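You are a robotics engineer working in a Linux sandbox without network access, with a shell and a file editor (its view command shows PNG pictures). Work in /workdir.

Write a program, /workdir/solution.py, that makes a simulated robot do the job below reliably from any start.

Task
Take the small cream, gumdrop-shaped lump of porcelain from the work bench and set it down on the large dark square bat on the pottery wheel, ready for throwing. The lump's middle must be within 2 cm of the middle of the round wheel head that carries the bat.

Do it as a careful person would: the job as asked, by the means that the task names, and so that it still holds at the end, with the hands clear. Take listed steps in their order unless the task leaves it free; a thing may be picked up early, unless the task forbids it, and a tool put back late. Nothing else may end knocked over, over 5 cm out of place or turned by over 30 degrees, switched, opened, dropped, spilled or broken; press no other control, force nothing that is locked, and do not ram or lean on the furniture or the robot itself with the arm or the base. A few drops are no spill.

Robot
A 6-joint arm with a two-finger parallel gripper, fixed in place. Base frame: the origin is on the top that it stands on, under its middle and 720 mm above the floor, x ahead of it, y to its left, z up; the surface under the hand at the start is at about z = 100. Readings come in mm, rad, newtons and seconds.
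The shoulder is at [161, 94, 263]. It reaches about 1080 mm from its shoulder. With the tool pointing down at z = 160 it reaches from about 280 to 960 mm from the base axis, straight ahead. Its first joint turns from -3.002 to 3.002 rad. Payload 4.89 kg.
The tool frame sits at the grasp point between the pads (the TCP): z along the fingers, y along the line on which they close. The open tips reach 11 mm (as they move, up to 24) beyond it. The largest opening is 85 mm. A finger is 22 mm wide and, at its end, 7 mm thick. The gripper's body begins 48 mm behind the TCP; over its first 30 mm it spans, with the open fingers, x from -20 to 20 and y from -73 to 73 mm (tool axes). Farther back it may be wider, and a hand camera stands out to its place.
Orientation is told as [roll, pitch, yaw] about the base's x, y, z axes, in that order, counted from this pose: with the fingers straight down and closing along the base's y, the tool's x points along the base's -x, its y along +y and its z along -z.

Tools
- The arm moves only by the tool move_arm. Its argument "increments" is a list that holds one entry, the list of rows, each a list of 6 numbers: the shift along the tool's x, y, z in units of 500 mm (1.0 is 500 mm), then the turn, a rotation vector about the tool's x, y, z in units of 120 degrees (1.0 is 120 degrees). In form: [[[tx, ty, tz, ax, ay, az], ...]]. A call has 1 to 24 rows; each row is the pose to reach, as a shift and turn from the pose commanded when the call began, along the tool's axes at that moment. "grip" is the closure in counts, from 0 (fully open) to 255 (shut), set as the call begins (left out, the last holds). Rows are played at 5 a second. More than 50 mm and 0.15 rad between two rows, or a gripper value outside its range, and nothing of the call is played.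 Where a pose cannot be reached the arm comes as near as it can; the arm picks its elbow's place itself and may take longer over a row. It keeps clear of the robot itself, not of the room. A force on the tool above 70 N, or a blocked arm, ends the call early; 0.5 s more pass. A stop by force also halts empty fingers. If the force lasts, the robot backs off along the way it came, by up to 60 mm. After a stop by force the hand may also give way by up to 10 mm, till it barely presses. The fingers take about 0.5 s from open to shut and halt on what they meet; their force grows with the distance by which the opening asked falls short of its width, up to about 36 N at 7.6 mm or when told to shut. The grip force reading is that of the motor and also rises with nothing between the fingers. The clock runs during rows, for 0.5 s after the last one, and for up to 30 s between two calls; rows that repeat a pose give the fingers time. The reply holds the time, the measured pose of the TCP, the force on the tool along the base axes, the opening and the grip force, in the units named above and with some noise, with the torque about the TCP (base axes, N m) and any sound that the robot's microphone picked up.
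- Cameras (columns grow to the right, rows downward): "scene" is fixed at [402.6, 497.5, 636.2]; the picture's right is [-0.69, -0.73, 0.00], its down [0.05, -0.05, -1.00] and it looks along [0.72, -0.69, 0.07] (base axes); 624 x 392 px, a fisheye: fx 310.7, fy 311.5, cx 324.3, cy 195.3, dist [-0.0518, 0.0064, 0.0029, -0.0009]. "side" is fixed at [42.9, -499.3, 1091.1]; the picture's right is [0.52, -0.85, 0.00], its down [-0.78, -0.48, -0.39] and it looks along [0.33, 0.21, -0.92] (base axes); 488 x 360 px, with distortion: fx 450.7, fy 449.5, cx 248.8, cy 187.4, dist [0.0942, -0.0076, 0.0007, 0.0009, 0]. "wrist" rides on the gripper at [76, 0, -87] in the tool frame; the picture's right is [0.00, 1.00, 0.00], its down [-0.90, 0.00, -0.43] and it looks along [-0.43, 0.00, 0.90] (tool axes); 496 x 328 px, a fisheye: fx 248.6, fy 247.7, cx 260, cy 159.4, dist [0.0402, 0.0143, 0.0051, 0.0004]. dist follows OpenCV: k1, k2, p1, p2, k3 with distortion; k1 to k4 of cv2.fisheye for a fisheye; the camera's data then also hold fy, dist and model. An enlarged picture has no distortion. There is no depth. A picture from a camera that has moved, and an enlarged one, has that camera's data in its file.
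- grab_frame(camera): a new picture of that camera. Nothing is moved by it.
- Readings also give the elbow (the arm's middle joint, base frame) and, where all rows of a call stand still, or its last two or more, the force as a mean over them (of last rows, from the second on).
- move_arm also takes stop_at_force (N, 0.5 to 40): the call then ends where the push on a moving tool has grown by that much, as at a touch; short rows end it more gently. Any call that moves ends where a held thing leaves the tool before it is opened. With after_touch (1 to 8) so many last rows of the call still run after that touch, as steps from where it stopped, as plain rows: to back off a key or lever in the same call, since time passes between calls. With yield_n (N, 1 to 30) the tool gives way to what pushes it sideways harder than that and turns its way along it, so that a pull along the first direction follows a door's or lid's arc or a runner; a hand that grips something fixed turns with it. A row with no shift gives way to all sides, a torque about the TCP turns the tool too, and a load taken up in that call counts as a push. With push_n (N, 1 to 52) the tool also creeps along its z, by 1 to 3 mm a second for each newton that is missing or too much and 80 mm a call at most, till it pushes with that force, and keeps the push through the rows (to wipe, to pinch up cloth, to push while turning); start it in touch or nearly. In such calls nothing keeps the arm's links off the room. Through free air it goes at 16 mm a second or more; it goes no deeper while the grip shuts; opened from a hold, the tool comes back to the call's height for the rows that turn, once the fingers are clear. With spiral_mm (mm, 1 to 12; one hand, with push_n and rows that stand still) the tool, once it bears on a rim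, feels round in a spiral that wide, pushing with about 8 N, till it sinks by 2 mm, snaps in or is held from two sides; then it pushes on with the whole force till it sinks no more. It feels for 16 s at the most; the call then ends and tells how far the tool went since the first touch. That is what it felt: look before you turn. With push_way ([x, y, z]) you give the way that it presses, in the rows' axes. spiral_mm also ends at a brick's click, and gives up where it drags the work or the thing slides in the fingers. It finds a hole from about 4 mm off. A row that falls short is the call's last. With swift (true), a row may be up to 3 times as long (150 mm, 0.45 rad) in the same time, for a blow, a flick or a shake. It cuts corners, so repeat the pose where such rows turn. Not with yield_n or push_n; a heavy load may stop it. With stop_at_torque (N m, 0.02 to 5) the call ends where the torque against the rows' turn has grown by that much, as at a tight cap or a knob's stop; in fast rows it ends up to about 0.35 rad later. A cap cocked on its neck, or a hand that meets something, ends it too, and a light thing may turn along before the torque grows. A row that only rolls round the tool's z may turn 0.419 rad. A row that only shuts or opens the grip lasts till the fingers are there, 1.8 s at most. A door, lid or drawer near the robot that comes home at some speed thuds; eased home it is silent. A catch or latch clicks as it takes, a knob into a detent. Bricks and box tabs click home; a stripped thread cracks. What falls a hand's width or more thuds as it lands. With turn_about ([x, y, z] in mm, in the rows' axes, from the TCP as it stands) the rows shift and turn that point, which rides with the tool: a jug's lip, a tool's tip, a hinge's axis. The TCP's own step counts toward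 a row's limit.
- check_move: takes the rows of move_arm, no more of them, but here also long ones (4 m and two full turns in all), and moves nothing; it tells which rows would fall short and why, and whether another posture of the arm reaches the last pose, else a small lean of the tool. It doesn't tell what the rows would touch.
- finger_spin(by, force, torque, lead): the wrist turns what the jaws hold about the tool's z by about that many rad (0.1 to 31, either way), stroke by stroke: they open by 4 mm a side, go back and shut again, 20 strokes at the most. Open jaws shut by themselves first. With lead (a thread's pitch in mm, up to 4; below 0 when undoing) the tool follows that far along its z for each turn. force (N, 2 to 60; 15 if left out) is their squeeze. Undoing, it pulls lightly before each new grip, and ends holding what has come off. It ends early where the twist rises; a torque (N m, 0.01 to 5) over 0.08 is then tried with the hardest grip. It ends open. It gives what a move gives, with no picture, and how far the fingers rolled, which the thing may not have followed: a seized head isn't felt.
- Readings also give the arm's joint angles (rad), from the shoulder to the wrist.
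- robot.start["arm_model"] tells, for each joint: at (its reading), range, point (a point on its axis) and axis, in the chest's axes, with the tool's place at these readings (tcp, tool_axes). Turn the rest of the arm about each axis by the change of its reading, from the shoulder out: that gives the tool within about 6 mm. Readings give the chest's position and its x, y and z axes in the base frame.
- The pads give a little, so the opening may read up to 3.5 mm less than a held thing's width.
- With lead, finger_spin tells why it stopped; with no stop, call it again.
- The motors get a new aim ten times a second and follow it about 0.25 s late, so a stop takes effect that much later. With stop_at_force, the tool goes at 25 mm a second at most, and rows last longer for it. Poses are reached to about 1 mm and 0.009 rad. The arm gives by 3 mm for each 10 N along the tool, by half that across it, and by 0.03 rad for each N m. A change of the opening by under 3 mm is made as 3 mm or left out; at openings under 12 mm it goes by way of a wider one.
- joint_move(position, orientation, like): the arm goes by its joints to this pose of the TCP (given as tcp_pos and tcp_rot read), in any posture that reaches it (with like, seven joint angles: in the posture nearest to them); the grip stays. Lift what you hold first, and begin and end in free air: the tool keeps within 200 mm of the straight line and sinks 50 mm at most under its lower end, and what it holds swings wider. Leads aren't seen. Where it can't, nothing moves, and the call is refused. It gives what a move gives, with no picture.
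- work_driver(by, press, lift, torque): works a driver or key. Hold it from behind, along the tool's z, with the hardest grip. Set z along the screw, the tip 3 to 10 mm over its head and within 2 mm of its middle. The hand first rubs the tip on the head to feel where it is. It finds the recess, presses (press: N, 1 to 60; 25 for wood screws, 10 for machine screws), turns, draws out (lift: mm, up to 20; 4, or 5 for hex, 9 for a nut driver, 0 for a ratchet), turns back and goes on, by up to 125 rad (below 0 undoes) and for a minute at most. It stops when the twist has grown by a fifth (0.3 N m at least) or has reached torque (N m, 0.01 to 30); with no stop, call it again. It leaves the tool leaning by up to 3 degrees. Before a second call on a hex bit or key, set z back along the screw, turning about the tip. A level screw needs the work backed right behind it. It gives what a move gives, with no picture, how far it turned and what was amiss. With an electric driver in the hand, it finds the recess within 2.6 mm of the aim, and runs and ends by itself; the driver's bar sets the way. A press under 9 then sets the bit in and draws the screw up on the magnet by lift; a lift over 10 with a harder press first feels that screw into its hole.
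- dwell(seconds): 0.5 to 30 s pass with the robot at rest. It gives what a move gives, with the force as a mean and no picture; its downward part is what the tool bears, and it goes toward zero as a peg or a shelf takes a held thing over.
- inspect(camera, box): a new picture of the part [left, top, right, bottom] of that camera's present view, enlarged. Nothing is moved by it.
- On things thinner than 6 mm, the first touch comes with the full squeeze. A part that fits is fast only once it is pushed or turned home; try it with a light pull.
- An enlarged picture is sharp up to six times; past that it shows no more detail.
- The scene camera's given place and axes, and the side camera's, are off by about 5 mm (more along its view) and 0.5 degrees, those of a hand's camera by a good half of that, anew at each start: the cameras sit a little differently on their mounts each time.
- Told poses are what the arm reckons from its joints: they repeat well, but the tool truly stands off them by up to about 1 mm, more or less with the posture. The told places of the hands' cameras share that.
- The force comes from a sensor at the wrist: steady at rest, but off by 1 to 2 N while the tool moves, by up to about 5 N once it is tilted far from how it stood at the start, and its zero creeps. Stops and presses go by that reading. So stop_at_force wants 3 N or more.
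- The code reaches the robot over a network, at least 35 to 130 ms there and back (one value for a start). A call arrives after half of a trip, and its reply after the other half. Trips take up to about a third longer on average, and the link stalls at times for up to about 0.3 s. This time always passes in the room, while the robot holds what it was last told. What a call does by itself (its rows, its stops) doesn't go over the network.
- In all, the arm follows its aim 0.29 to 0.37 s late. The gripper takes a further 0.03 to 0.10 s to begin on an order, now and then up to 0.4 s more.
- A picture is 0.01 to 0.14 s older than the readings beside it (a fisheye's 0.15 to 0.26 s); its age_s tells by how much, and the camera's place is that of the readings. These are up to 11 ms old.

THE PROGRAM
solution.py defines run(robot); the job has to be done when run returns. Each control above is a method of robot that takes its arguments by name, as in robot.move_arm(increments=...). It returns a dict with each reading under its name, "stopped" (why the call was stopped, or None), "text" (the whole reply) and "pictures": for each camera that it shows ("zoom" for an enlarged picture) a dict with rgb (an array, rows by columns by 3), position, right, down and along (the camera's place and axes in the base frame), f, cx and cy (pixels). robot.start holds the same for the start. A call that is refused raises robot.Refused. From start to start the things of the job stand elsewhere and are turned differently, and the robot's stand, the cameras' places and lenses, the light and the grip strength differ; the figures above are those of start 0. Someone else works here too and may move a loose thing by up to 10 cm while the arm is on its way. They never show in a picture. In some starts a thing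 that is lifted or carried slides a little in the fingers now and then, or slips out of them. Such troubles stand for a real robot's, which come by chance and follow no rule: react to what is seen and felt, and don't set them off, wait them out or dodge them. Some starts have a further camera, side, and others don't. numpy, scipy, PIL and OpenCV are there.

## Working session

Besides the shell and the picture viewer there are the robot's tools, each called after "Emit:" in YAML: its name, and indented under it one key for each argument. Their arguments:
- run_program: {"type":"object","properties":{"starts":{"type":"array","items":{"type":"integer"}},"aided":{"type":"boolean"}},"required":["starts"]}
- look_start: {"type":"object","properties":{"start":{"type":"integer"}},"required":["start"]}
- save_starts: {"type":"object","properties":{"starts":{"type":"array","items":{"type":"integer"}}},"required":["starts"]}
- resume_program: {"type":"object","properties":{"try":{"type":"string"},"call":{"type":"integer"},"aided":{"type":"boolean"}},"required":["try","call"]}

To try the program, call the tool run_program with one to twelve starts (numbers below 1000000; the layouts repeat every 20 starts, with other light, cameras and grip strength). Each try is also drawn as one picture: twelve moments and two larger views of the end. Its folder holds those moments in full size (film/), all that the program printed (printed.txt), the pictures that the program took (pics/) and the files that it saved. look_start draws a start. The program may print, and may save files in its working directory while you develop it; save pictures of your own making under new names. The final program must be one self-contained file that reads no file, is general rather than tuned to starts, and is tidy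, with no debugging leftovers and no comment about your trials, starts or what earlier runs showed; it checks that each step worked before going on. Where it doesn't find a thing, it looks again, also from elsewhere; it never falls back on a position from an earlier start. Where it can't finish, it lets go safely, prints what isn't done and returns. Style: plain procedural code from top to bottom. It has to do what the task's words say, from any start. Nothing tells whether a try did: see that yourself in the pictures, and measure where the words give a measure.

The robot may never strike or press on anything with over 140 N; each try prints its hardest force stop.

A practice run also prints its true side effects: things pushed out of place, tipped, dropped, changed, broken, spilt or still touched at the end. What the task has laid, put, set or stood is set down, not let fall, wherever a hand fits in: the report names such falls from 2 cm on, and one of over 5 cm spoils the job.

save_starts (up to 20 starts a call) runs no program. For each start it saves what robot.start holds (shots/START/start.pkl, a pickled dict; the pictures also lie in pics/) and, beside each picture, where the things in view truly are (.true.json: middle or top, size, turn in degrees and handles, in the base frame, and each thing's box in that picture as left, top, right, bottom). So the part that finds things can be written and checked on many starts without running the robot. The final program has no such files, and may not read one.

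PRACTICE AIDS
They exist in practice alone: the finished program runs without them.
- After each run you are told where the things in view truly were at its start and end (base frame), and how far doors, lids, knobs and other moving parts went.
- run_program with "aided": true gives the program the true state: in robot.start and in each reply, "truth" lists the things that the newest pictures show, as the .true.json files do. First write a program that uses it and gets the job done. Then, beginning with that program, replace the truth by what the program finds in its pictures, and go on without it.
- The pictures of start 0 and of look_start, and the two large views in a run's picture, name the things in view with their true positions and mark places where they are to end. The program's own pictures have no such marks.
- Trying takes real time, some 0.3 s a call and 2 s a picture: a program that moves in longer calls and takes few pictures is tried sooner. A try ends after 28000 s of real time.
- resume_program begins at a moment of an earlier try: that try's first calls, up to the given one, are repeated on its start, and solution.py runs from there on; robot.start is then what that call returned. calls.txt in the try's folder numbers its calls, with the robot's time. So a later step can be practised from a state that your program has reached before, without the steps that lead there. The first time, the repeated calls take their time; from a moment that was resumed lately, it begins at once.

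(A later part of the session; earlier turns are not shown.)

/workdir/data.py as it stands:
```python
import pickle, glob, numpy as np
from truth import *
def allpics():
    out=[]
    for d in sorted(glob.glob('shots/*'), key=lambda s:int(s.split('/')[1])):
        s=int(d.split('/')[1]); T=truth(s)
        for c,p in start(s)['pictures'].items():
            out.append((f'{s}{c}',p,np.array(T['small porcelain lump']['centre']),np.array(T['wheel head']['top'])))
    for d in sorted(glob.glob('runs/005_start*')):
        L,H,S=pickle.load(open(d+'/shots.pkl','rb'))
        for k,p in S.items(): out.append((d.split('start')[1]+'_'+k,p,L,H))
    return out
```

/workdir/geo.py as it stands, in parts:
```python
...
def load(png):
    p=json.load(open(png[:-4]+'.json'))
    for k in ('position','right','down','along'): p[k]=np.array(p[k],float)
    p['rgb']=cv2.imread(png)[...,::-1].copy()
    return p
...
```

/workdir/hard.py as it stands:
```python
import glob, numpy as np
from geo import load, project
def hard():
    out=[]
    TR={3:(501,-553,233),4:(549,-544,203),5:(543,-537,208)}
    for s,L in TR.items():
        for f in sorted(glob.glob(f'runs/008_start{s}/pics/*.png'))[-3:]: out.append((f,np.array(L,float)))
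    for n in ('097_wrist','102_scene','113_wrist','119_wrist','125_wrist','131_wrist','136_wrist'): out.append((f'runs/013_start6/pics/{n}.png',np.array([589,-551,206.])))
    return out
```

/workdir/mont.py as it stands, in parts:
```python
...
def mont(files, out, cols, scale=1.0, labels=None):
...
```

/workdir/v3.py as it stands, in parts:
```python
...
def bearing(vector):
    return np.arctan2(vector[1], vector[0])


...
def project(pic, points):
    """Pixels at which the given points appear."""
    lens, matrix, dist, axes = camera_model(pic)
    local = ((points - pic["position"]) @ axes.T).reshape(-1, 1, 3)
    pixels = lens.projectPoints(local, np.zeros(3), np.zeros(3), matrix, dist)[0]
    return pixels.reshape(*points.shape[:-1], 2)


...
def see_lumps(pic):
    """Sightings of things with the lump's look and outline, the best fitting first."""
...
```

Emit:
run_program:
  starts: [21,1,9,12,16]
  aided: true

```text
start 21: the program ran to its end; ended at 665 s after 395 calls; force stops 0; side effects: none; picture: runs/017_start21/film.png
truly, at the start (base frame, mm): small porcelain lump middle [191.0, -520.0, 30.0]; wheel head top [661.0, -509.0, 173.0], turned 180.0 degrees; water pail middle [408.0, -228.0, 187.0], turned -180.0 degrees; wheel speed knob middle [615.0, -222.0, 116.0], turned to 0.0 degrees (shut 0.0, open 200.0); square bat middle [661.0, -509.0, 178.0], turned -154.0 degrees; wheel head middle [661.0, -509.0, 164.0], turned to -0.0 degrees (shut 0.0, open 360.0); wheel direction switch middle [697.0, -203.0, 108.0], turned to 14.0 degrees (shut 14.0, open -14.0)
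truly, at the end (base frame, mm): small porcelain lump middle [660.0, -508.0, 212.0]; wheel head top [661.0, -509.0, 173.0], turned 180.0 degrees; square bat middle [661.0, -509.0, 178.0], turned -155.0 degrees; wheel head middle [661.0, -509.0, 164.0], turned to -0.0 degrees (shut 0.0, open 360.0); wheel speed knob middle [615.0, -222.0, 116.0], turned to 0.0 degrees (shut 0.0, open 200.0); wheel direction switch middle [697.0, -203.0, 108.0], turned to 14.0 degrees (shut 14.0, open -14.0); water pail middle [408.0, -228.0, 187.0], turned -180.0 degrees; wheel power switch middle [756.0, -188.0, 108.0], turned to 14.0 degrees (shut 14.0, open -14.0)
truly, parts that move: wheel speed knob turns from 0 (shut) to 200 (open) degrees: 0 at the start, 0 to 0 on the way, 0 at the end; wheel head turns from 0 (shut) to 360 (open) degrees: -0 at the start, -0 to -0 on the way, -0 at the end; wheel direction switch turns from 14 (shut) to -14 (open) degrees: 14 at the start, 14 to 14 on the way, 14 at the end; wheel power switch turns from 14 (shut) to -14 (open) degrees: 14 at the start, 14 to 14 on the way, 14 at the end; clay scale tare button slides from 0 (shut) to 2 (open) mm: -0 at the start, -0 to -0 on the way, -0 at the end
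Done: the lump stands on the bat, 1 mm from the wheel's middle.

start 1: the program ran to its end; ended at 491 s after 293 calls; force stops 0; side effects: none; picture: runs/017_start1/film.png
truly, at the start (base frame, mm): small porcelain lump middle [191.0, -520.0, 30.0]; wheel head top [661.0, -509.0, 173.0], turned 180.0 degrees; water pail middle [408.0, -228.0, 187.0], turned -180.0 degrees; wheel speed knob middle [615.0, -222.0, 116.0], turned to 0.0 degrees (shut 0.0, open 200.0)
truly, at the end (base frame, mm): small porcelain lump middle [660.0, -510.0, 212.0]; square bat middle [661.0, -509.0, 178.0], turned -155.0 degrees; wheel head middle [661.0, -509.0, 164.0], turned to -0.0 degrees (shut 0.0, open 360.0); wheel speed knob middle [615.0, -222.0, 116.0], turned to 0.0 degrees (shut 0.0, open 200.0); wheel direction switch middle [697.0, -203.0, 108.0], turned to 14.0 degrees (shut 14.0, open -14.0); water pail middle [408.0, -228.0, 187.0], turned -180.0 degrees; wheel power switch middle [756.0, -188.0, 108.0], turned to 14.0 degrees (shut 14.0, open -14.0)
truly, parts that move: wheel speed knob turns from 0 (shut) to 200 (open) degrees: 0 at the start, 0 to 0 on the way, 0 at the end; wheel head turns from 0 (shut) to 360 (open) degrees: -0 at the start, -0 to -0 on the way, -0 at the end; wheel direction switch turns from 14 (shut) to -14 (open) degrees: 14 at the start, 14 to 14 on the way, 14 at the end; wheel power switch turns from 14 (shut) to -14 (open) degrees: 14 at the start, 14 to 14 on the way, 14 at the end; clay scale tare button slides from 0 (shut) to 2 (open) mm: -0 at the start, -0 to -0 on the way, -0 at the end; wheel head turns from 0 (shut) to 360 (open) degrees: -0 at the start, -0 to -0 on the way, -0 at the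 end
Done: the lump stands on the bat, 1 mm from the wheel's middle.

start 9: the program ran to its end; ended at 668 s after 380 calls; force stops 0; side effects: none; picture: runs/017_start9/film.png
truly, at the start (base frame, mm): small porcelain lump middle [241.0, -520.0, 30.0]; wheel head top [711.0, -509.0, 173.0], turned 180.0 degrees; water pail middle [458.0, -228.0, 187.0], turned -180.0 degrees; pottery wheel plug middle [250.0, -713.0, 70.0], turned -180.0 degrees; pottery wheel cord middle [370.0, -647.0, 8.0]
truly, at the end (base frame, mm): small porcelain lump middle [711.0, -507.0, 212.0]; wheel head top [711.0, -509.0, 173.0], turned -180.0 degrees; square bat middle [711.0, -509.0, 178.0], turned -154.0 degrees; wheel head middle [711.0, -509.0, 164.0], turned to 0.0 degrees (shut 0.0, open 360.0); wheel speed knob middle [665.0, -222.0, 116.0], turned to 0.0 degrees (shut 0.0, open 200.0); wheel direction switch middle [747.0, -203.0, 108.0], turned to 14.0 degrees (shut 14.0, open -14.0); water pail middle [458.0, -228.0, 187.0], turned -180.0 degrees; wheel power switch middle [806.0, -188.0, 108.0], turned to 14.0 degrees (shut 14.0, open -14.0)
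truly, parts that move: wheel head turns from 0 (shut) to 360 (open) degrees: -0 at the start, -0 to -0 on the way, 0 at the end; wheel speed knob turns from 0 (shut) to 200 (open) degrees: 0 at the start, 0 to 0 on the way, 0 at the end; wheel direction switch turns from 14 (shut) to -14 (open) degrees: 14 at the start, 14 to 14 on the way, 14 at the end; wheel power switch turns from 14 (shut) to -14 (open) degrees: 14 at the start, 14 to 14 on the way, 14 at the end; clay scale tare button slides from 0 (shut) to 2 (open) mm: -0 at the start, -0 to -0 on the way, -0 at the end
Done: the lump stands on the bat, 1 mm from the wheel's middle.

start 12: the program ran to its end; ended at 597 s after 355 calls; force stops 0; side effects: none; picture: runs/017_start12/film.png
truly, at the start (base frame, mm): small porcelain lump middle [241.0, -520.0, 30.0]; wheel head top [711.0, -509.0, 173.0], turned 180.0 degrees; pottery wheel plug middle [250.0, -713.0, 70.0], turned -180.0 degrees; clay scale tare button middle [-37.0, -564.0, 19.0], slid to -0.0 (shut 0.0, open 2.0); clay scale middle [18.0, -650.0, 9.0], turned 180.0 degrees; bisque beaker middle [-132.0, -480.0, 45.0], turned 180.0 degrees
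truly, at the end (base frame, mm): small porcelain lump middle [711.0, -510.0, 212.0]; wheel head top [711.0, -509.0, 173.0], turned -180.0 degrees; square bat middle [711.0, -509.0, 178.0], turned -154.0 degrees; wheel head middle [711.0, -509.0, 164.0], turned to 0.0 degrees (shut 0.0, open 360.0); wheel speed knob middle [665.0, -222.0, 116.0], turned to 0.0 degrees (shut 0.0, open 200.0); wheel direction switch middle [747.0, -203.0, 108.0], turned to 14.0 degrees (shut 14.0, open -14.0); water pail middle [458.0, -228.0, 187.0], turned -180.0 degrees; wheel power switch middle [806.0, -188.0, 108.0], turned to 14.0 degrees (shut 14.0, open -14.0)
truly, parts that move: clay scale tare button slides from 0 (shut) to 2 (open) mm: -0 at the start, -0 to -0 on the way, -0 at the end; wheel head turns from 0 (shut) to 360 (open) degrees: -0 at the start, -0 to -0 on the way, 0 at the end; wheel speed knob turns from 0 (shut) to 200 (open) degrees: 0 at the start, 0 to 0 on the way, 0 at the end; wheel direction switch turns from 14 (shut) to -14 (open) degrees: 14 at the start, 14 to 14 on the way, 14 at the end; wheel power switch turns from 14 (shut) to -14 (open) degrees: 14 at the start, 14 to 14 on the way, 14 at the end
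Done: the lump stands on the bat, 1 mm from the wheel's middle.

start 16: the program ran to its end; ended at 237 s after 150 calls; force stops 0; side effects: none; picture: runs/017_start16/film.png
truly, at the start (base frame, mm): small porcelain lump middle [241.0, -520.0, 30.0]; wheel head top [711.0, -509.0, 173.0], turned 180.0 degrees; water pail middle [458.0, -228.0, 187.0], turned -180.0 degrees; square bat middle [711.0, -509.0, 178.0], turned -154.0 degrees; wheel head middle [711.0, -509.0, 164.0], turned to -0.0 degrees (shut 0.0, open 360.0); wheel speed knob middle [665.0, -222.0, 116.0], turned to 0.0 degrees (shut 0.0, open 200.0)
truly, at the end (base frame, mm): small porcelain lump middle [709.0, -510.0, 212.0]; wheel head top [711.0, -509.0, 173.0], turned 180.0 degrees; square bat middle [709.0, -509.0, 178.0], turned -155.0 degrees; wheel head middle [711.0, -509.0, 164.0], turned to -0.0 degrees (shut 0.0, open 360.0); wheel speed knob middle [665.0, -222.0, 116.0], turned to 0.0 degrees (shut 0.0, open 200.0); wheel direction switch middle [747.0, -203.0, 108.0], turned to 14.0 degrees (shut 14.0, open -14.0); water pail middle [458.0, -228.0, 187.0], turned -180.0 degrees; wheel power switch middle [806.0, -188.0, 108.0], turned to 14.0 degrees (shut 14.0, open -14.0)
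truly, parts that move: wheel head turns from 0 (shut) to 360 (open) degrees: -0 at the start, -0 to -0 on the way, -0 at the end; wheel speed knob turns from 0 (shut) to 200 (open) degrees: 0 at the start, 0 to 0 on the way, 0 at the end; wheel direction switch turns from 14 (shut) to -14 (open) degrees: 14 at the start, 14 to 14 on the way, 14 at the end; wheel power switch turns from 14 (shut) to -14 (open) degrees: 14 at the start, 14 to 14 on the way, 14 at the end; clay scale tare button slides from 0 (shut) to 2 (open) mm: -0 at the start, -0 to -0 on the way, -0 at the end
Done: the lump stands on the bat, 2 mm from the wheel's middle.
```

```bash
cd /workdir && cp v3.py solution.py && python -m pyflakes solution.py 2>/dev/null; grep -n "open(\|_log\|truth\|SCEN" solution.py; wc -l solution.py; md5sum solution.py
```

```text
547 solution.py
85430d88d3c7170e16420887daba6538  solution.py
```

Emit:
run_program:
  starts: [2040,2041,2042,2043,2044,2045,2046,2047,2048,2049]

```text
start 2040: the program ran to its end; ended at 194 s after 117 calls; force stops 0; side effects: none; picture: runs/018_start2040/film.png
truly, at the start (base frame, mm): small porcelain lump middle [191.0, -520.0, 30.0]; wheel head top [661.0, -509.0, 173.0], turned 180.0 degrees; water pail middle [408.0, -228.0, 187.0], turned -180.0 degrees; wheel speed knob middle [615.0, -222.0, 116.0], turned to 0.0 degrees (shut 0.0, open 200.0); wheel direction switch middle [697.0, -203.0, 108.0], turned to 14.0 degrees (shut 14.0, open -14.0)
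truly, at the end (base frame, mm): small porcelain lump middle [661.0, -509.0, 212.0]; wheel head top [661.0, -509.0, 173.0], turned -180.0 degrees; square bat middle [661.0, -509.0, 178.0], turned -154.0 degrees; wheel head middle [661.0, -509.0, 164.0], turned to 0.0 degrees (shut 0.0, open 360.0); wheel speed knob middle [615.0, -222.0, 116.0], turned to 0.0 degrees (shut 0.0, open 200.0); wheel direction switch middle [697.0, -203.0, 108.0], turned to 14.0 degrees (shut 14.0, open -14.0); water pail middle [408.0, -228.0, 187.0], turned -180.0 degrees; wheel power switch middle [756.0, -188.0, 108.0], turned to 14.0 degrees (shut 14.0, open -14.0)
truly, parts that move: wheel speed knob turns from 0 (shut) to 200 (open) degrees: 0 at the start, 0 to 0 on the way, 0 at the end; wheel direction switch turns from 14 (shut) to -14 (open) degrees: 14 at the start, 14 to 14 on the way, 14 at the end; wheel head turns from 0 (shut) to 360 (open) degrees: -0 at the start, -0 to -0 on the way, 0 at the end; wheel power switch turns from 14 (shut) to -14 (open) degrees: 14 at the start, 14 to 14 on the way, 14 at the end; clay scale tare button slides from 0 (shut) to 2 (open) mm: -0 at the start, -0 to -0 on the way, -0 at the end
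Done: the lump stands on the bat, 1 mm from the wheel's middle.

start 2041: the program ran to its end; ended at 163 s after 99 calls; force stops 0; side effects: none; picture: runs/018_start2041/film.png
truly, at the start (base frame, mm): small porcelain lump middle [191.0, -520.0, 30.0]; wheel head top [661.0, -509.0, 173.0], turned 180.0 degrees; wheel direction switch middle [697.0, -203.0, 108.0], turned to 14.0 degrees (shut 14.0, open -14.0); wheel speed knob middle [615.0, -222.0, 116.0], turned to 0.0 degrees (shut 0.0, open 200.0); wheel power switch middle [756.0, -188.0, 108.0], turned to 14.0 degrees (shut 14.0, open -14.0); water pail middle [408.0, -228.0, 187.0], turned -180.0 degrees
truly, at the end (base frame, mm): small porcelain lump middle [660.0, -509.0, 212.0]; wheel head top [661.0, -509.0, 173.0], turned -180.0 degrees; square bat middle [661.0, -509.0, 178.0], turned -154.0 degrees; wheel head middle [661.0, -509.0, 164.0], turned to 0.0 degrees (shut 0.0, open 360.0); wheel speed knob middle [615.0, -222.0, 116.0], turned to 0.0 degrees (shut 0.0, open 200.0); wheel direction switch middle [697.0, -203.0, 108.0], turned to 14.0 degrees (shut 14.0, open -14.0); water pail middle [408.0, -228.0, 187.0], turned -180.0 degrees; wheel power switch middle [756.0, -188.0, 108.0], turned to 14.0 degrees (shut 14.0, open -14.0)
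truly, parts that move: wheel direction switch turns from 14 (shut) to -14 (open) degrees: 14 at the start, 14 to 14 on the way, 14 at the end; wheel speed knob turns from 0 (shut) to 200 (open) degrees: 0 at the start, 0 to 0 on the way, 0 at the end; wheel power switch turns from 14 (shut) to -14 (open) degrees: 14 at the start, 14 to 14 on the way, 14 at the end; wheel head turns from 0 (shut) to 360 (open) degrees: -0 at the start, -0 to -0 on the way, 0 at the end; clay scale tare button slides from 0 (shut) to 2 (open) mm: -0 at the start, -0 to -0 on the way, -0 at the end
Done: the lump stands on the bat, 1 mm from the wheel's middle.

start 2042: the program ran to its end; ended at 1017 s after 579 calls; force stops 0; side effects: none; picture: runs/018_start2042/film.png
truly, at the start (base frame, mm): small porcelain lump middle [241.0, -520.0, 30.0]; wheel head top [711.0, -509.0, 173.0], turned 180.0 degrees; water pail middle [458.0, -228.0, 187.0], turned -180.0 degrees
truly, at the end (base frame, mm): small porcelain lump middle [710.0, -508.0, 212.0]; wheel head top [711.0, -509.0, 173.0], turned -180.0 degrees
truly, parts that move: wheel head turns from 0 (shut) to 360 (open) degrees: -0 at the start, -0 to -0 on the way, 0 at the end; wheel speed knob turns from 0 (shut) to 200 (open) degrees: 0 at the start, 0 to 0 on the way, 0 at the end; wheel direction switch turns from 14 (shut) to -14 (open) degrees: 14 at the start, 14 to 14 on the way, 14 at the end; wheel power switch turns from 14 (shut) to -14 (open) degrees: 14 at the start, 14 to 14 on the way, 14 at the end; clay scale tare button slides from 0 (shut) to 2 (open) mm: -0 at the start, -0 to -0 on the way, -0 at the end
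Not done: the lump was not found, on the bat or elsewhere.

start 2043: the program ran to its end; ended at 156 s after 98 calls; force stops 0; side effects: none; picture: runs/018_start2043/film.png
truly, at the start (base frame, mm): small porcelain lump middle [241.0, -520.0, 30.0]; wheel head top [711.0, -509.0, 173.0], turned 180.0 degrees; water pail middle [458.0, -228.0, 187.0], turned -180.0 degrees; wheel speed knob middle [665.0, -222.0, 116.0], turned to 0.0 degrees (shut 0.0, open 200.0); wheel direction switch middle [747.0, -203.0, 108.0], turned to 14.0 degrees (shut 14.0, open -14.0)
truly, at the end (base frame, mm): small porcelain lump middle [712.0, -509.0, 212.0]; wheel head top [711.0, -509.0, 173.0], turned -180.0 degrees; square bat middle [711.0, -509.0, 178.0], turned -154.0 degrees; wheel head middle [711.0, -509.0, 164.0], turned to 0.0 degrees (shut 0.0, open 360.0); wheel speed knob middle [665.0, -222.0, 116.0], turned to 0.0 degrees (shut 0.0, open 200.0); wheel direction switch middle [747.0, -203.0, 108.0], turned to 14.0 degrees (shut 14.0, open -14.0); water pail middle [458.0, -228.0, 187.0], turned -180.0 degrees; wheel power switch middle [806.0, -188.0, 108.0], turned to 14.0 degrees (shut 14.0, open -14.0)
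truly, parts that move: wheel speed knob turns from 0 (shut) to 200 (open) degrees: 0 at the start, 0 to 0 on the way, 0 at the end; wheel direction switch turns from 14 (shut) to -14 (open) degrees: 14 at the start, 14 to 14 on the way, 14 at the end; wheel head turns from 0 (shut) to 360 (open) degrees: -0 at the start, -0 to -0 on the way, 0 at the end; wheel power switch turns from 14 (shut) to -14 (open) degrees: 14 at the start, 14 to 14 on the way, 14 at the end; clay scale tare button slides from 0 (shut) to 2 (open) mm: -0 at the start, -0 to -0 on the way, -0 at the end
Done: the lump stands on the bat, 1 mm from the wheel's middle.

start 2044: the program ran to its end; ended at 163 s after 104 calls; force stops 0; side effects: none; picture: runs/018_start2044/film.png
truly, at the start (base frame, mm): small porcelain lump middle [241.0, -520.0, 30.0]; wheel head top [711.0, -509.0, 173.0], turned 180.0 degrees; water pail middle [458.0, -228.0, 187.0], turned -180.0 degrees; square bat middle [711.0, -509.0, 178.0], turned -154.0 degrees; wheel head middle [711.0, -509.0, 164.0], turned to -0.0 degrees (shut 0.0, open 360.0)
truly, at the end (base frame, mm): small porcelain lump middle [712.0, -507.0, 212.0]; wheel head top [711.0, -509.0, 173.0], turned -180.0 degrees; square bat middle [711.0, -509.0, 178.0], turned -154.0 degrees; wheel head middle [711.0, -509.0, 164.0], turned to 0.0 degrees (shut 0.0, open 360.0); wheel speed knob middle [665.0, -222.0, 116.0], turned to 0.0 degrees (shut 0.0, open 200.0); wheel direction switch middle [747.0, -203.0, 108.0], turned to 14.0 degrees (shut 14.0, open -14.0); water pail middle [458.0, -228.0, 187.0], turned -180.0 degrees; wheel power switch middle [806.0, -188.0, 108.0], turned to 14.0 degrees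 (shut 14.0, open -14.0)
truly, parts that move: wheel head turns from 0 (shut) to 360 (open) degrees: -0 at the start, -0 to -0 on the way, 0 at the end; wheel speed knob turns from 0 (shut) to 200 (open) degrees: 0 at the start, 0 to 0 on the way, 0 at the end; wheel direction switch turns from 14 (shut) to -14 (open) degrees: 14 at the start, 14 to 14 on the way, 14 at the end; wheel power switch turns from 14 (shut) to -14 (open) degrees: 14 at the start, 14 to 14 on the way, 14 at the end; clay scale tare button slides from 0 (shut) to 2 (open) mm: -0 at the start, -0 to -0 on the way, -0 at the end
Done: the lump stands on the bat, 2 mm from the wheel's middle.

start 2045: the program ran to its end; ended at 164 s after 99 calls; force stops 0; side effects: none; picture: runs/018_start2045/film.png
truly, at the start (base frame, mm): small porcelain lump middle [241.0, -520.0, 30.0]; wheel head top [711.0, -509.0, 173.0], turned 180.0 degrees; water pail middle [458.0, -228.0, 187.0], turned -180.0 degrees
truly, at the end (base frame, mm): small porcelain lump middle [711.0, -509.0, 212.0]; wheel head top [711.0, -509.0, 173.0], turned -180.0 degrees; square bat middle [711.0, -509.0, 178.0], turned -154.0 degrees; wheel head middle [711.0, -509.0, 164.0], turned to 0.0 degrees (shut 0.0, open 360.0); wheel speed knob middle [665.0, -222.0, 116.0], turned to 0.0 degrees (shut 0.0, open 200.0); wheel direction switch middle [747.0, -203.0, 108.0], turned to 14.0 degrees (shut 14.0, open -14.0); water pail middle [458.0, -228.0, 187.0], turned -180.0 degrees; wheel power switch middle [806.0, -188.0, 108.0], turned to 14.0 degrees (shut 14.0, open -14.0)
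truly, parts that move: wheel head turns from 0 (shut) to 360 (open) degrees: -0 at the start, -0 to -0 on the way, 0 at the end; wheel speed knob turns from 0 (shut) to 200 (open) degrees: 0 at the start, 0 to 0 on the way, 0 at the end; wheel direction switch turns from 14 (shut) to -14 (open) degrees: 14 at the start, 14 to 14 on the way, 14 at the end; wheel power switch turns from 14 (shut) to -14 (open) degrees: 14 at the start, 14 to 14 on the way, 14 at the end; clay scale tare button slides from 0 (shut) to 2 (open) mm: -0 at the start, -0 to -0 on the way, -0 at the end
Done: the lump stands on the bat, 0 mm from the wheel's middle.

start 2046: the program ran to its end; ended at 172 s after 106 calls; force stops 0; side effects: none; picture: runs/018_start2046/film.png
truly, at the start (base frame, mm): small porcelain lump middle [241.0, -520.0, 30.0]; wheel head top [711.0, -509.0, 173.0], turned 180.0 degrees; pottery wheel plug middle [250.0, -713.0, 70.0], turned -180.0 degrees; pottery wheel cord middle [370.0, -647.0, 8.0]; clay scale middle [54.0, -650.0, 9.0], turned 180.0 degrees; water pail middle [458.0, -228.0, 187.0], turned -180.0 degrees; clay scale tare button middle [-1.0, -564.0, 19.0], slid to -0.0 (shut 0.0, open 2.0)
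truly, at the end (base frame, mm): small porcelain lump middle [711.0, -508.0, 212.0]; wheel head top [711.0, -509.0, 173.0], turned -180.0 degrees; square bat middle [711.0, -509.0, 178.0], turned -154.0 degrees; wheel head middle [711.0, -509.0, 164.0], turned to 0.0 degrees (shut 0.0, open 360.0); wheel speed knob middle [665.0, -222.0, 116.0], turned to 0.0 degrees (shut 0.0, open 200.0); wheel direction switch middle [747.0, -203.0, 108.0], turned to 14.0 degrees (shut 14.0, open -14.0); water pail middle [458.0, -228.0, 187.0], turned -180.0 degrees; wheel power switch middle [806.0, -188.0, 108.0], turned to 14.0 degrees (shut 14.0, open -14.0)
truly, parts that move: clay scale tare button slides from 0 (shut) to 2 (open) mm: -0 at the start, -0 to -0 on the way, -0 at the end; wheel head turns from 0 (shut) to 360 (open) degrees: -0 at the start, -0 to -0 on the way, 0 at the end; wheel speed knob turns from 0 (shut) to 200 (open) degrees: 0 at the start, 0 to 0 on the way, 0 at the end; wheel direction switch turns from 14 (shut) to -14 (open) degrees: 14 at the start, 14 to 14 on the way, 14 at the end; wheel power switch turns from 14 (shut) to -14 (open) degrees: 14 at the start, 14 to 14 on the way, 14 at the end
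Done: the lump stands on the bat, 2 mm from the wheel's middle.

start 2047: the program ran to its end; ended at 159 s after 98 calls; force stops 0; side effects: none; picture: runs/018_start2047/film.png
truly, at the start (base frame, mm): small porcelain lump middle [241.0, -520.0, 30.0]; wheel head top [711.0, -509.0, 173.0], turned 180.0 degrees; water pail middle [458.0, -228.0, 187.0], turned -180.0 degrees; wheel speed knob middle [665.0, -222.0, 116.0], turned to 0.0 degrees (shut 0.0, open 200.0); wheel direction switch middle [747.0, -203.0, 108.0], turned to 14.0 degrees (shut 14.0, open -14.0); wheel power switch middle [806.0, -188.0, 108.0], turned to 14.0 degrees (shut 14.0, open -14.0)
truly, at the end (base frame, mm): small porcelain lump middle [711.0, -508.0, 212.0]; wheel head top [711.0, -509.0, 173.0], turned -180.0 degrees; square bat middle [711.0, -509.0, 178.0], turned -154.0 degrees; wheel head middle [711.0, -509.0, 164.0], turned to 0.0 degrees (shut 0.0, open 360.0); wheel speed knob middle [665.0, -222.0, 116.0], turned to 0.0 degrees (shut 0.0, open 200.0); wheel direction switch middle [747.0, -203.0, 108.0], turned to 14.0 degrees (shut 14.0, open -14.0); wheel power switch middle [806.0, -188.0, 108.0], turned to 14.0 degrees (shut 14.0, open -14.0); water pail middle [458.0, -228.0, 187.0], turned -180.0 degrees
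truly, parts that move: wheel speed knob turns from 0 (shut) to 200 (open) degrees: 0 at the start, 0 to 0 on the way, 0 at the end; wheel direction switch turns from 14 (shut) to -14 (open) degrees: 14 at the start, 14 to 14 on the way, 14 at the end; wheel power switch turns from 14 (shut) to -14 (open) degrees: 14 at the start, 14 to 14 on the way, 14 at the end; wheel head turns from 0 (shut) to 360 (open) degrees: -0 at the start, -0 to -0 on the way, 0 at the end
Done: the lump stands on the bat, 1 mm from the wheel's middle.

start 2048: the program ran to its end; ended at 159 s after 98 calls; force stops 0; side effects: none; picture: runs/018_start2048/film.png
truly, at the start (base frame, mm): small porcelain lump middle [241.0, -520.0, 30.0]; wheel head top [711.0, -509.0, 173.0], turned 180.0 degrees; water pail middle [458.0, -228.0, 187.0], turned -180.0 degrees; square bat middle [711.0, -509.0, 178.0], turned -154.0 degrees
truly, at the end (base frame, mm): small porcelain lump middle [712.0, -508.0, 212.0]; wheel head top [711.0, -509.0, 173.0], turned -180.0 degrees; square bat middle [711.0, -509.0, 178.0], turned -154.0 degrees; wheel head middle [711.0, -509.0, 164.0], turned to 0.0 degrees (shut 0.0, open 360.0); wheel speed knob middle [665.0, -222.0, 116.0], turned to 0.0 degrees (shut 0.0, open 200.0); wheel direction switch middle [747.0, -203.0, 108.0], turned to 14.0 degrees (shut 14.0, open -14.0); water pail middle [458.0, -228.0, 187.0], turned -180.0 degrees; wheel power switch middle [806.0, -188.0, 108.0], turned to 14.0 degrees (shut 14.0, open -14.0)
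truly, parts that move: wheel head turns from 0 (shut) to 360 (open) degrees: -0 at the start, -0 to -0 on the way, 0 at the end; wheel speed knob turns from 0 (shut) to 200 (open) degrees: 0 at the start, 0 to 0 on the way, 0 at the end; wheel direction switch turns from 14 (shut) to -14 (open) degrees: 14 at the start, 14 to 14 on the way, 14 at the end; wheel power switch turns from 14 (shut) to -14 (open) degrees: 14 at the start, 14 to 14 on the way, 14 at the end; clay scale tare button slides from 0 (shut) to 2 (open) mm: -0 at the start, -0 to -0 on the way, -0 at the end
Done: the lump stands on the bat, 2 mm from the wheel's middle.

start 2049: the program ran to its end; ended at 161 s after 98 calls; force stops 0; side effects: none; picture: runs/018_start2049/film.png
truly, at the start (base frame, mm): small porcelain lump middle [241.0, -520.0, 30.0]; wheel head top [711.0, -509.0, 173.0], turned 180.0 degrees; water pail middle [458.0, -228.0, 187.0], turned -180.0 degrees; wheel speed knob middle [665.0, -222.0, 116.0], turned to 0.0 degrees (shut 0.0, open 200.0); wheel direction switch middle [747.0, -203.0, 108.0], turned to 14.0 degrees (shut 14.0, open -14.0)
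truly, at the end (base frame, mm): small porcelain lump middle [711.0, -509.0, 212.0]; wheel head top [711.0, -509.0, 173.0], turned -180.0 degrees; square bat middle [710.0, -509.0, 178.0], turned -155.0 degrees; wheel head middle [711.0, -509.0, 164.0], turned to 0.0 degrees (shut 0.0, open 360.0); wheel speed knob middle [665.0, -222.0, 116.0], turned to 0.0 degrees (shut 0.0, open 200.0); wheel direction switch middle [747.0, -203.0, 108.0], turned to 14.0 degrees (shut 14.0, open -14.0); water pail middle [458.0, -228.0, 187.0], turned -180.0 degrees; wheel power switch middle [806.0, -188.0, 108.0], turned to 14.0 degrees (shut 14.0, open -14.0)
truly, parts that move: wheel speed knob turns from 0 (shut) to 200 (open) degrees: 0 at the start, 0 to 0 on the way, 0 at the end; wheel direction switch turns from 14 (shut) to -14 (open) degrees: 14 at the start, 14 to 14 on the way, 14 at the end; wheel head turns from 0 (shut) to 360 (open) degrees: -0 at the start, -0 to -0 on the way, 0 at the end; wheel power switch turns from 14 (shut) to -14 (open) degrees: 14 at the start, 14 to 14 on the way, 14 at the end; clay scale tare button slides from 0 (shut) to 2 (open) mm: -0 at the start, -0 to -0 on the way, -0 at the end
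Done: the lump stands on the bat, 1 mm from the wheel's middle.
```

```bash
cd /workdir && ls runs/018_start2042/pics | grep png | wc -l; ls runs/018_start2042/pics | grep png | head -60 | tr '\n' ' '; cat mont.py; cat t13.py; cat geo.py | head -40
```

```text
107
000_scene.png 000_side.png 000_wrist.png 004_wrist.png 006_side.png 014_wrist.png 022_wrist.png 025_wrist.png 027_side.png 030_scene.png 036_wrist.png 042_wrist.png 050_wrist.png 058_wrist.png 066_wrist.png 080_wrist.png 114_wrist.png 120_wrist.png 127_wrist.png 133_wrist.png 140_wrist.png 145_wrist.png 152_wrist.png 158_wrist.png 165_wrist.png 171_wrist.png 178_wrist.png 180_side.png 182_scene.png 188_wrist.png 195_wrist.png 201_wrist.png 207_wrist.png 213_wrist.png 220_wrist.png 225_wrist.png 232_wrist.png 237_wrist.png 244_wrist.png 251_wrist.png 256_wrist.png 263_wrist.png 268_wrist.png 274_wrist.png 280_wrist.png 286_wrist.png 292_wrist.png 298_wrist.png 303_wrist.png 310_wrist.png 316_wrist.png 322_wrist.png 328_wrist.png 333_wrist.png 340_wrist.png 345_wrist.png 351_wrist.png 357_wrist.png 363_wrist.png 368_wrist.png import cv2, numpy as np, sys
def mont(files, out, cols, scale=1.0, labels=None):
    ims=[cv2.imread(f) if isinstance(f,str) else f for f in files]
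    ims=[cv2.resize(i,None,fx=scale,fy=scale,interpolation=cv2.INTER_AREA) for i in ims]
    h=max(i.shape[0] for i in ims); w=max(i.shape[1] for i in ims)
    rows=(len(ims)+cols-1)//cols
    M=np.zeros((rows*h,cols*w,3),np.uint8)
    for k,i in enumerate(ims):
        i=i.copy()
        cv2.putText(i,str(labels[k] if labels else k),(5,20),0,0.7,(0,255,0),2)
        M[k//cols*h:k//cols*h+i.shape[0],k%cols*w:k%cols*w+i.shape[1]]=i
    cv2.imwrite(out,M)
import time
from v3 import *
from geo import load
from hard import hard
from mont import mont
ims=[]
for f,L in hard():
    p=load(f); t=time.process_time(); a=see_lumps(p); t=time.process_time()-t
    print(f[5:],round(t,2),[(np.round(s['place']-L).tolist(),bool(s['upright']),round(float(s['misfit']),2),round(np.degrees(bearing(s['axis'])))) for s in a])
    if '013' in f:
        c=project(p,L[None])[0]; r=p['f']*70/np.linalg.norm(L-p['position']); k=110/r
        im=cv2.warpAffine(p['rgb'][...,::-1].copy(),np.array([[k,0,110-c[0]*k],[0,k,110-c[1]*k]]),(220,220)); im2=im.copy()
        lab=colours(p); edges=np.linalg.norm(np.dstack(np.gradient(lab, axis=(0, 1))), axis=2)
        for col,hs in (((255,0,0),convex_patches([lab[..., 2] / 4 - lab[..., 1] > level for level in range(0, 20)], 13)),((0,0,255),convex_patches([edges < level for level in np.geomspace(1, 6, 12)], 13))):
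            for h in hs:
                cv2.polylines(im,[(110+(h-c)*k).astype(np.int32)],True,col,1)
                m,sp=snap_outline(lab,h); cv2.polylines(im2,[(110+(m+sp-c)*k).astype(np.int32)],True,col,1)
        ims.append(np.vstack([im,im2]))
mont(ims,'v/a.png',7,1.0)
import cv2, numpy as np, json, pickle
def intrinsics(pic):
    K = np.array([[pic["f"], 0, pic["cx"]], [0, pic.get("fy", pic["f"]), pic["cy"]], [0, 0, 1]], float)
    return K, np.array(pic.get("dist", np.zeros(5)), float), np.array([pic["right"], pic["down"], pic["along"]], float)
def rays(pic, px):
    K, dist, axes = intrinsics(pic)
    px = np.asarray(px, float).reshape(-1, 1, 2)
    und = cv2.fisheye.undistortPoints if pic.get("model") == "fisheye" else cv2.undistortPoints
    xy = und(px, K, dist).reshape(-1, 2)
    d = np.c_[xy, np.ones(len(xy))] @ axes
    return d / np.linalg.norm(d, axis=1, keepdims=True)
def project(pic, pts):
    K, dist, axes = intrinsics(pic)
    c = ((np.asarray(pts, float).reshape(-1, 3) - pic["position"]) @ axes.T).reshape(-1, 1, 3)
    pr = cv2.fisheye.projectPoints if pic.get("model") == "fisheye" else cv2.projectPoints
    return pr(c, np.zeros(3), np.zeros(3), K, dist)[0].reshape(-1, 2)
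def load(png):
    p=json.load(open(png[:-4]+'.json'))
    for k in ('position','right','down','along'): p[k]=np.array(p[k],float)
    p['rgb']=cv2.imread(png)[...,::-1].copy()
    return p
def rect(pic,c,z,half,n=400):
    g=np.linspace(-half,half,n); X,Y=np.meshgrid(c[0]+g,c[1]-g)
    px=project(pic,np.c_[X.ravel(),Y.ravel(),np.full(X.size,z)]).reshape(n,n,2).astype(np.float32)
    return cv2.remap(pic['rgb'],px[...,0],px[...,1],cv2.INTER_CUBIC)[...,::-1].copy()
def facing(pic,c,half,n=300):
    d=np.array(c,float)-pic['position']; d/=np.linalg.norm(d); u=np.cross(d,[0,0,1]); u/=np.linalg.norm(u); v=np.cross(d,u)
    g=np.linspace(-half,half,n); A,B=np.meshgrid(g,g)
    px=project(pic,np.array(c)+A.reshape(-1,1)*u+B.reshape(-1,1)*v).reshape(n,n,2).astype(np.float32)
    return cv2.remap(pic['rgb'],px[...,0],px[...,1],cv2.INTER_CUBIC)[...,::-1].copy(), np.degrees(np.arcsin(-d[2]))
```

View /workdir/runs/018_start2042/film.png

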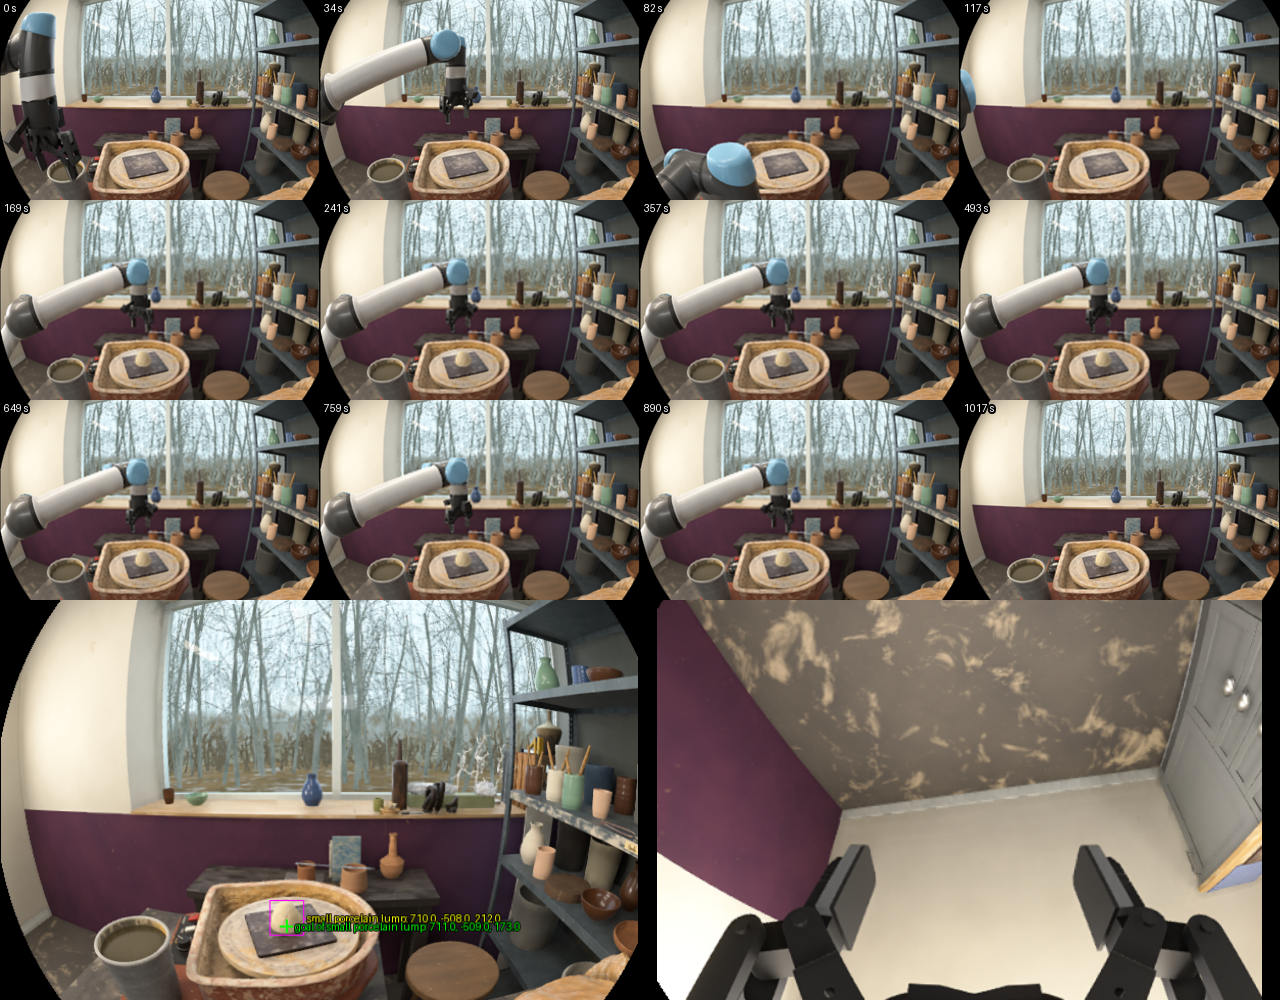

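```bash
cd /workdir && cat > t20.py <<'E'
import glob,sys
from v3 import *
from geo import load
from mont import mont
L=np.array([710,-508,212.])
ims=[];lab=[]
for f in sorted(glob.glob('runs/018_start2042/pics/*_wrist.png')):
    n=int(f.split('/')[-1][:3])
    if n<114 or n>240: continue
    p=load(f); a=see_lumps(p)
    print(n,np.round(p['position']).tolist(),[(np.round(s['place']-L).tolist(),bool(s['upright']),round(float(s['misfit']),2),round(np.degrees(bearing(s['axis'])))) for s in a])
    c=project(p,L[None])[0]; r=p['f']*70/np.linalg.norm(L-p['position']); k=110/r
    ims.append(cv2.warpAffine(p['rgb'][...,::-1].copy(),np.array([[k,0,110-c[0]*k],[0,k,110-c[1]*k]]),(220,220))); lab.append(n)
mont(ims,'v/a.png',6,1.0,lab)
E
python t20.py
```

```text
114 [634.0, -510.0, 420.0] [([-1.0, 0.0, 1.0], True, 0.53, 0)]
120 [665.0, -569.0, 467.0] [([-1.0, -0.0, 6.0], True, 0.63, 0)]
127 [754.0, -445.0, 467.0] []
133 [754.0, -446.0, 467.0] []
140 [665.0, -569.0, 467.0] [([-1.0, -0.0, 6.0], True, 0.61, 0)]
145 [721.0, -583.0, 467.0] [([-0.0, -0.0, 6.0], True, 0.57, 0)]
152 [696.0, -433.0, 467.0] []
158 [785.0, -496.0, 467.0] []
165 [634.0, -520.0, 467.0] [([-1.0, -0.0, 3.0], True, 0.67, 0)]
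171 [665.0, -570.0, 468.0] [([-1.0, -0.0, 6.0], True, 0.63, 0)]
178 [753.0, -444.0, 468.0] []
188 [644.0, -574.0, 468.0] [([-1.0, -1.0, 6.0], True, 0.64, 0)]
195 [735.0, -451.0, 467.0] []
201 [753.0, -446.0, 468.0] []
207 [664.0, -570.0, 468.0] [([-1.0, -0.0, 6.0], True, 0.6, 0)]
213 [722.0, -582.0, 468.0] [([0.0, -0.0, 7.0], True, 0.56, 0)]
220 [697.0, -432.0, 468.0] []
225 [784.0, -494.0, 468.0] []
232 [635.0, -520.0, 469.0] [([-0.0, 0.0, 3.0], True, 0.72, 0)]
237 [665.0, -569.0, 468.0] [([-1.0, -0.0, 6.0], True, 0.65, 0)]
```

View /workdir/v/a.png

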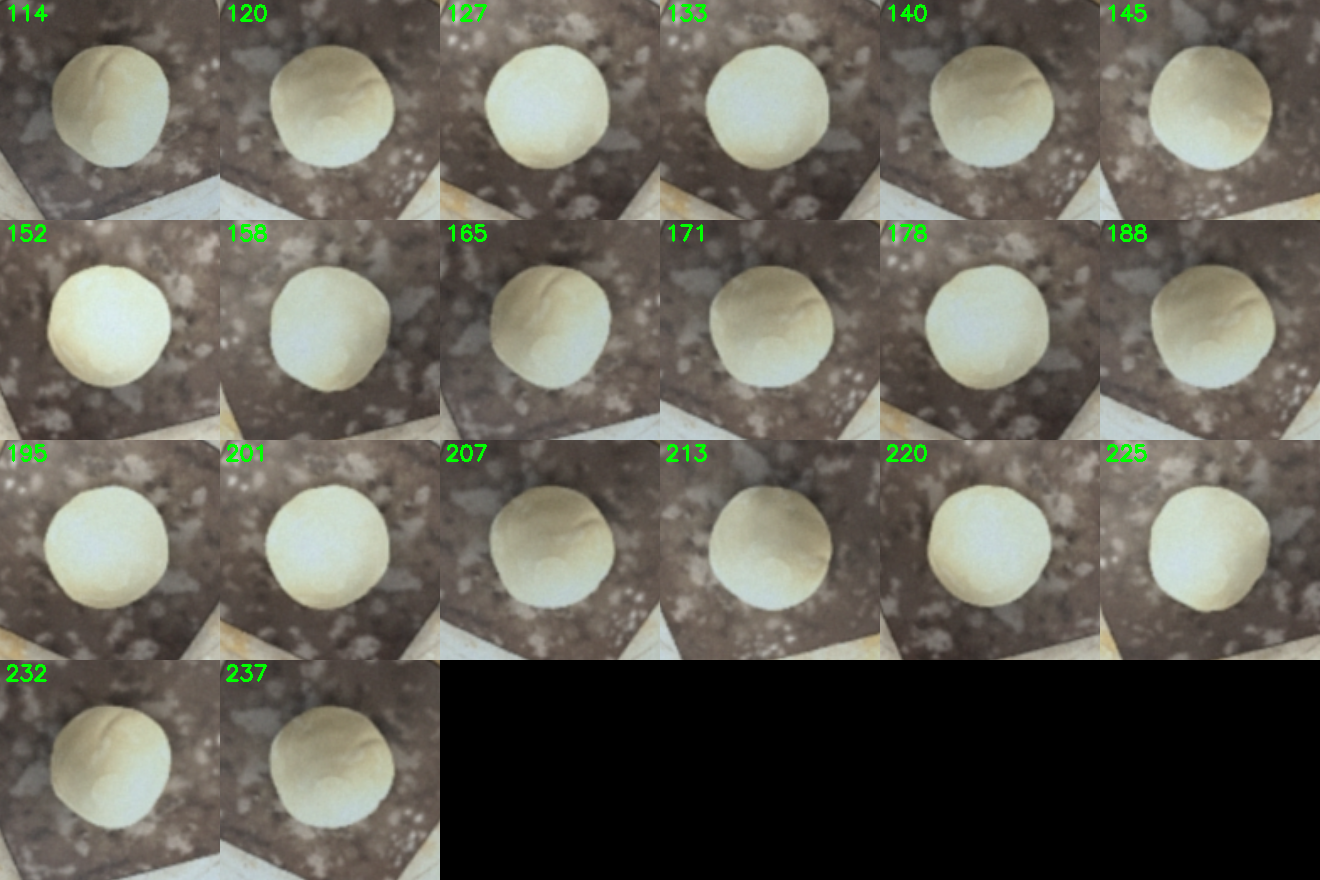

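```bash
cd /workdir && cat hard.py; cat t7.py; cat truth.py; ls runs | wc -l; ls shots | tr '\n' ' '; nproc; find runs -name "*_wrist.png" | wc -l
```

```text
import glob, numpy as np
from geo import load, project
def hard():
    out=[]
    TR={3:(501,-553,233),4:(549,-544,203),5:(543,-537,208)}
    for s,L in TR.items():
        for f in sorted(glob.glob(f'runs/008_start{s}/pics/*.png'))[-3:]: out.append((f,np.array(L,float)))
    for n in ('097_wrist','102_scene','113_wrist','119_wrist','125_wrist','131_wrist','136_wrist'): out.append((f'runs/013_start6/pics/{n}.png',np.array([589,-551,206.])))
    return out
import glob, sys, time, pickle
from v3 import *
import v2
from geo import load, project as proj
from mont import mont
from data import allpics
from multiprocessing import Pool
D=allpics()
TR={0:(106,-375,33),1:(260,-408,34),3:(501,-553,233),4:(549,-544,203),5:(543,-537,208)}
for s,L in TR.items():
    for f in sorted(glob.glob(f'runs/008_start{s}/pics/*.png'))[-3:]:
        D.append((f'drop{s}_{f[-13:-10]}',load(f),np.array(L,float),None))
def work(i):
    cv2.setNumThreads(1)
    n,p,L,H=D[i]; t=time.process_time()
    return see_lumps(p), v2.see_lumps(p), see_wheel(p), v2.see_wheel(p), time.process_time()-t
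if __name__=='__main__':
    v2.log=lambda *a:None
    R=Pool(8).map(work,range(len(D)))
    pickle.dump(R,open('v/R.pkl','wb'))
    hit=hit2=0; fps=[]; rows=[]
    for (n,p,L,H),(a,b,w,w2,t) in zip(D,R):
        g=[s for s in a if level_distance(s['place'],L)<45]; g2=[s for s in b if level_distance(s['place'],L)<45]
        hit+=bool(g); hit2+=bool(g2)
        if g2 and not g: print('lost',n)
        if g: rows.append((n,g[0],L,g2[0] if g2 else None))
        if n.startswith('drop'): print(n,[(np.round(s['place']-L,1).tolist(),s['upright'],round(s['misfit'],2),round(np.degrees(bearing(s['axis'])))) for s in g])
        for s in a:
            if level_distance(s['place'],L)>=45: fps.append((n,p,s))
        if (w is None)!=(w2 is None): print('wheel differs',n,w,w2 and w2['place'])
    print('hits',hit,hit2,'fp',len(fps),'of',len(D),'time',np.mean([r[4] for r in R]))
    print('lying on upright',[(n,round(s['misfit'],2)) for n,s,L,o in rows if not s['upright'] and not n.startswith('drop')])
    e=np.array([[level_distance(s['place'],L),s['place'][2]-L[2],s['misfit'],level_distance(o['place'],L),o['place'][2]-L[2],o['misfit']] for n,s,L,o in rows if o])
    print(np.round(np.percentile(e,[5,50,95,100],axis=0),2))
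    e=np.array([[level_distance(r[2],d[3]),r[2][2]-d[3][2],level_distance(r[3]['place'],d[3]),r[3]['place'][2]-d[3][2]] for d,r in zip(D,R) if d[3] is not None and r[2] is not None and r[3]])
    print(len(e),np.round(np.percentile(e,[5,50,95,100],axis=0),2))
    for n,p,x in fps: print('FP',n,x['place'].round(),round(x['misfit'],2),x['upright'])
import json, glob, pickle
def truth(s):
    T={}
    for f in glob.glob(f'shots/{s}/pics/*.true.json'):
        for t in json.load(open(f))['things']:
            T.setdefault(t['name'],{}).update({k:v for k,v in t.items() if k!='box'})
    return T
def start(s): return pickle.load(open(f'shots/{s}/start.pkl','rb'))
92
0 1 10 1000 1001 1002 1003 11 12 13 14 15 16 17 18 19 2 20 21 22 23 24 25 26 27 28 29 3 4 5 50004 50005 50006 6 7 777707 777708 777709 8 9 2
1667
```

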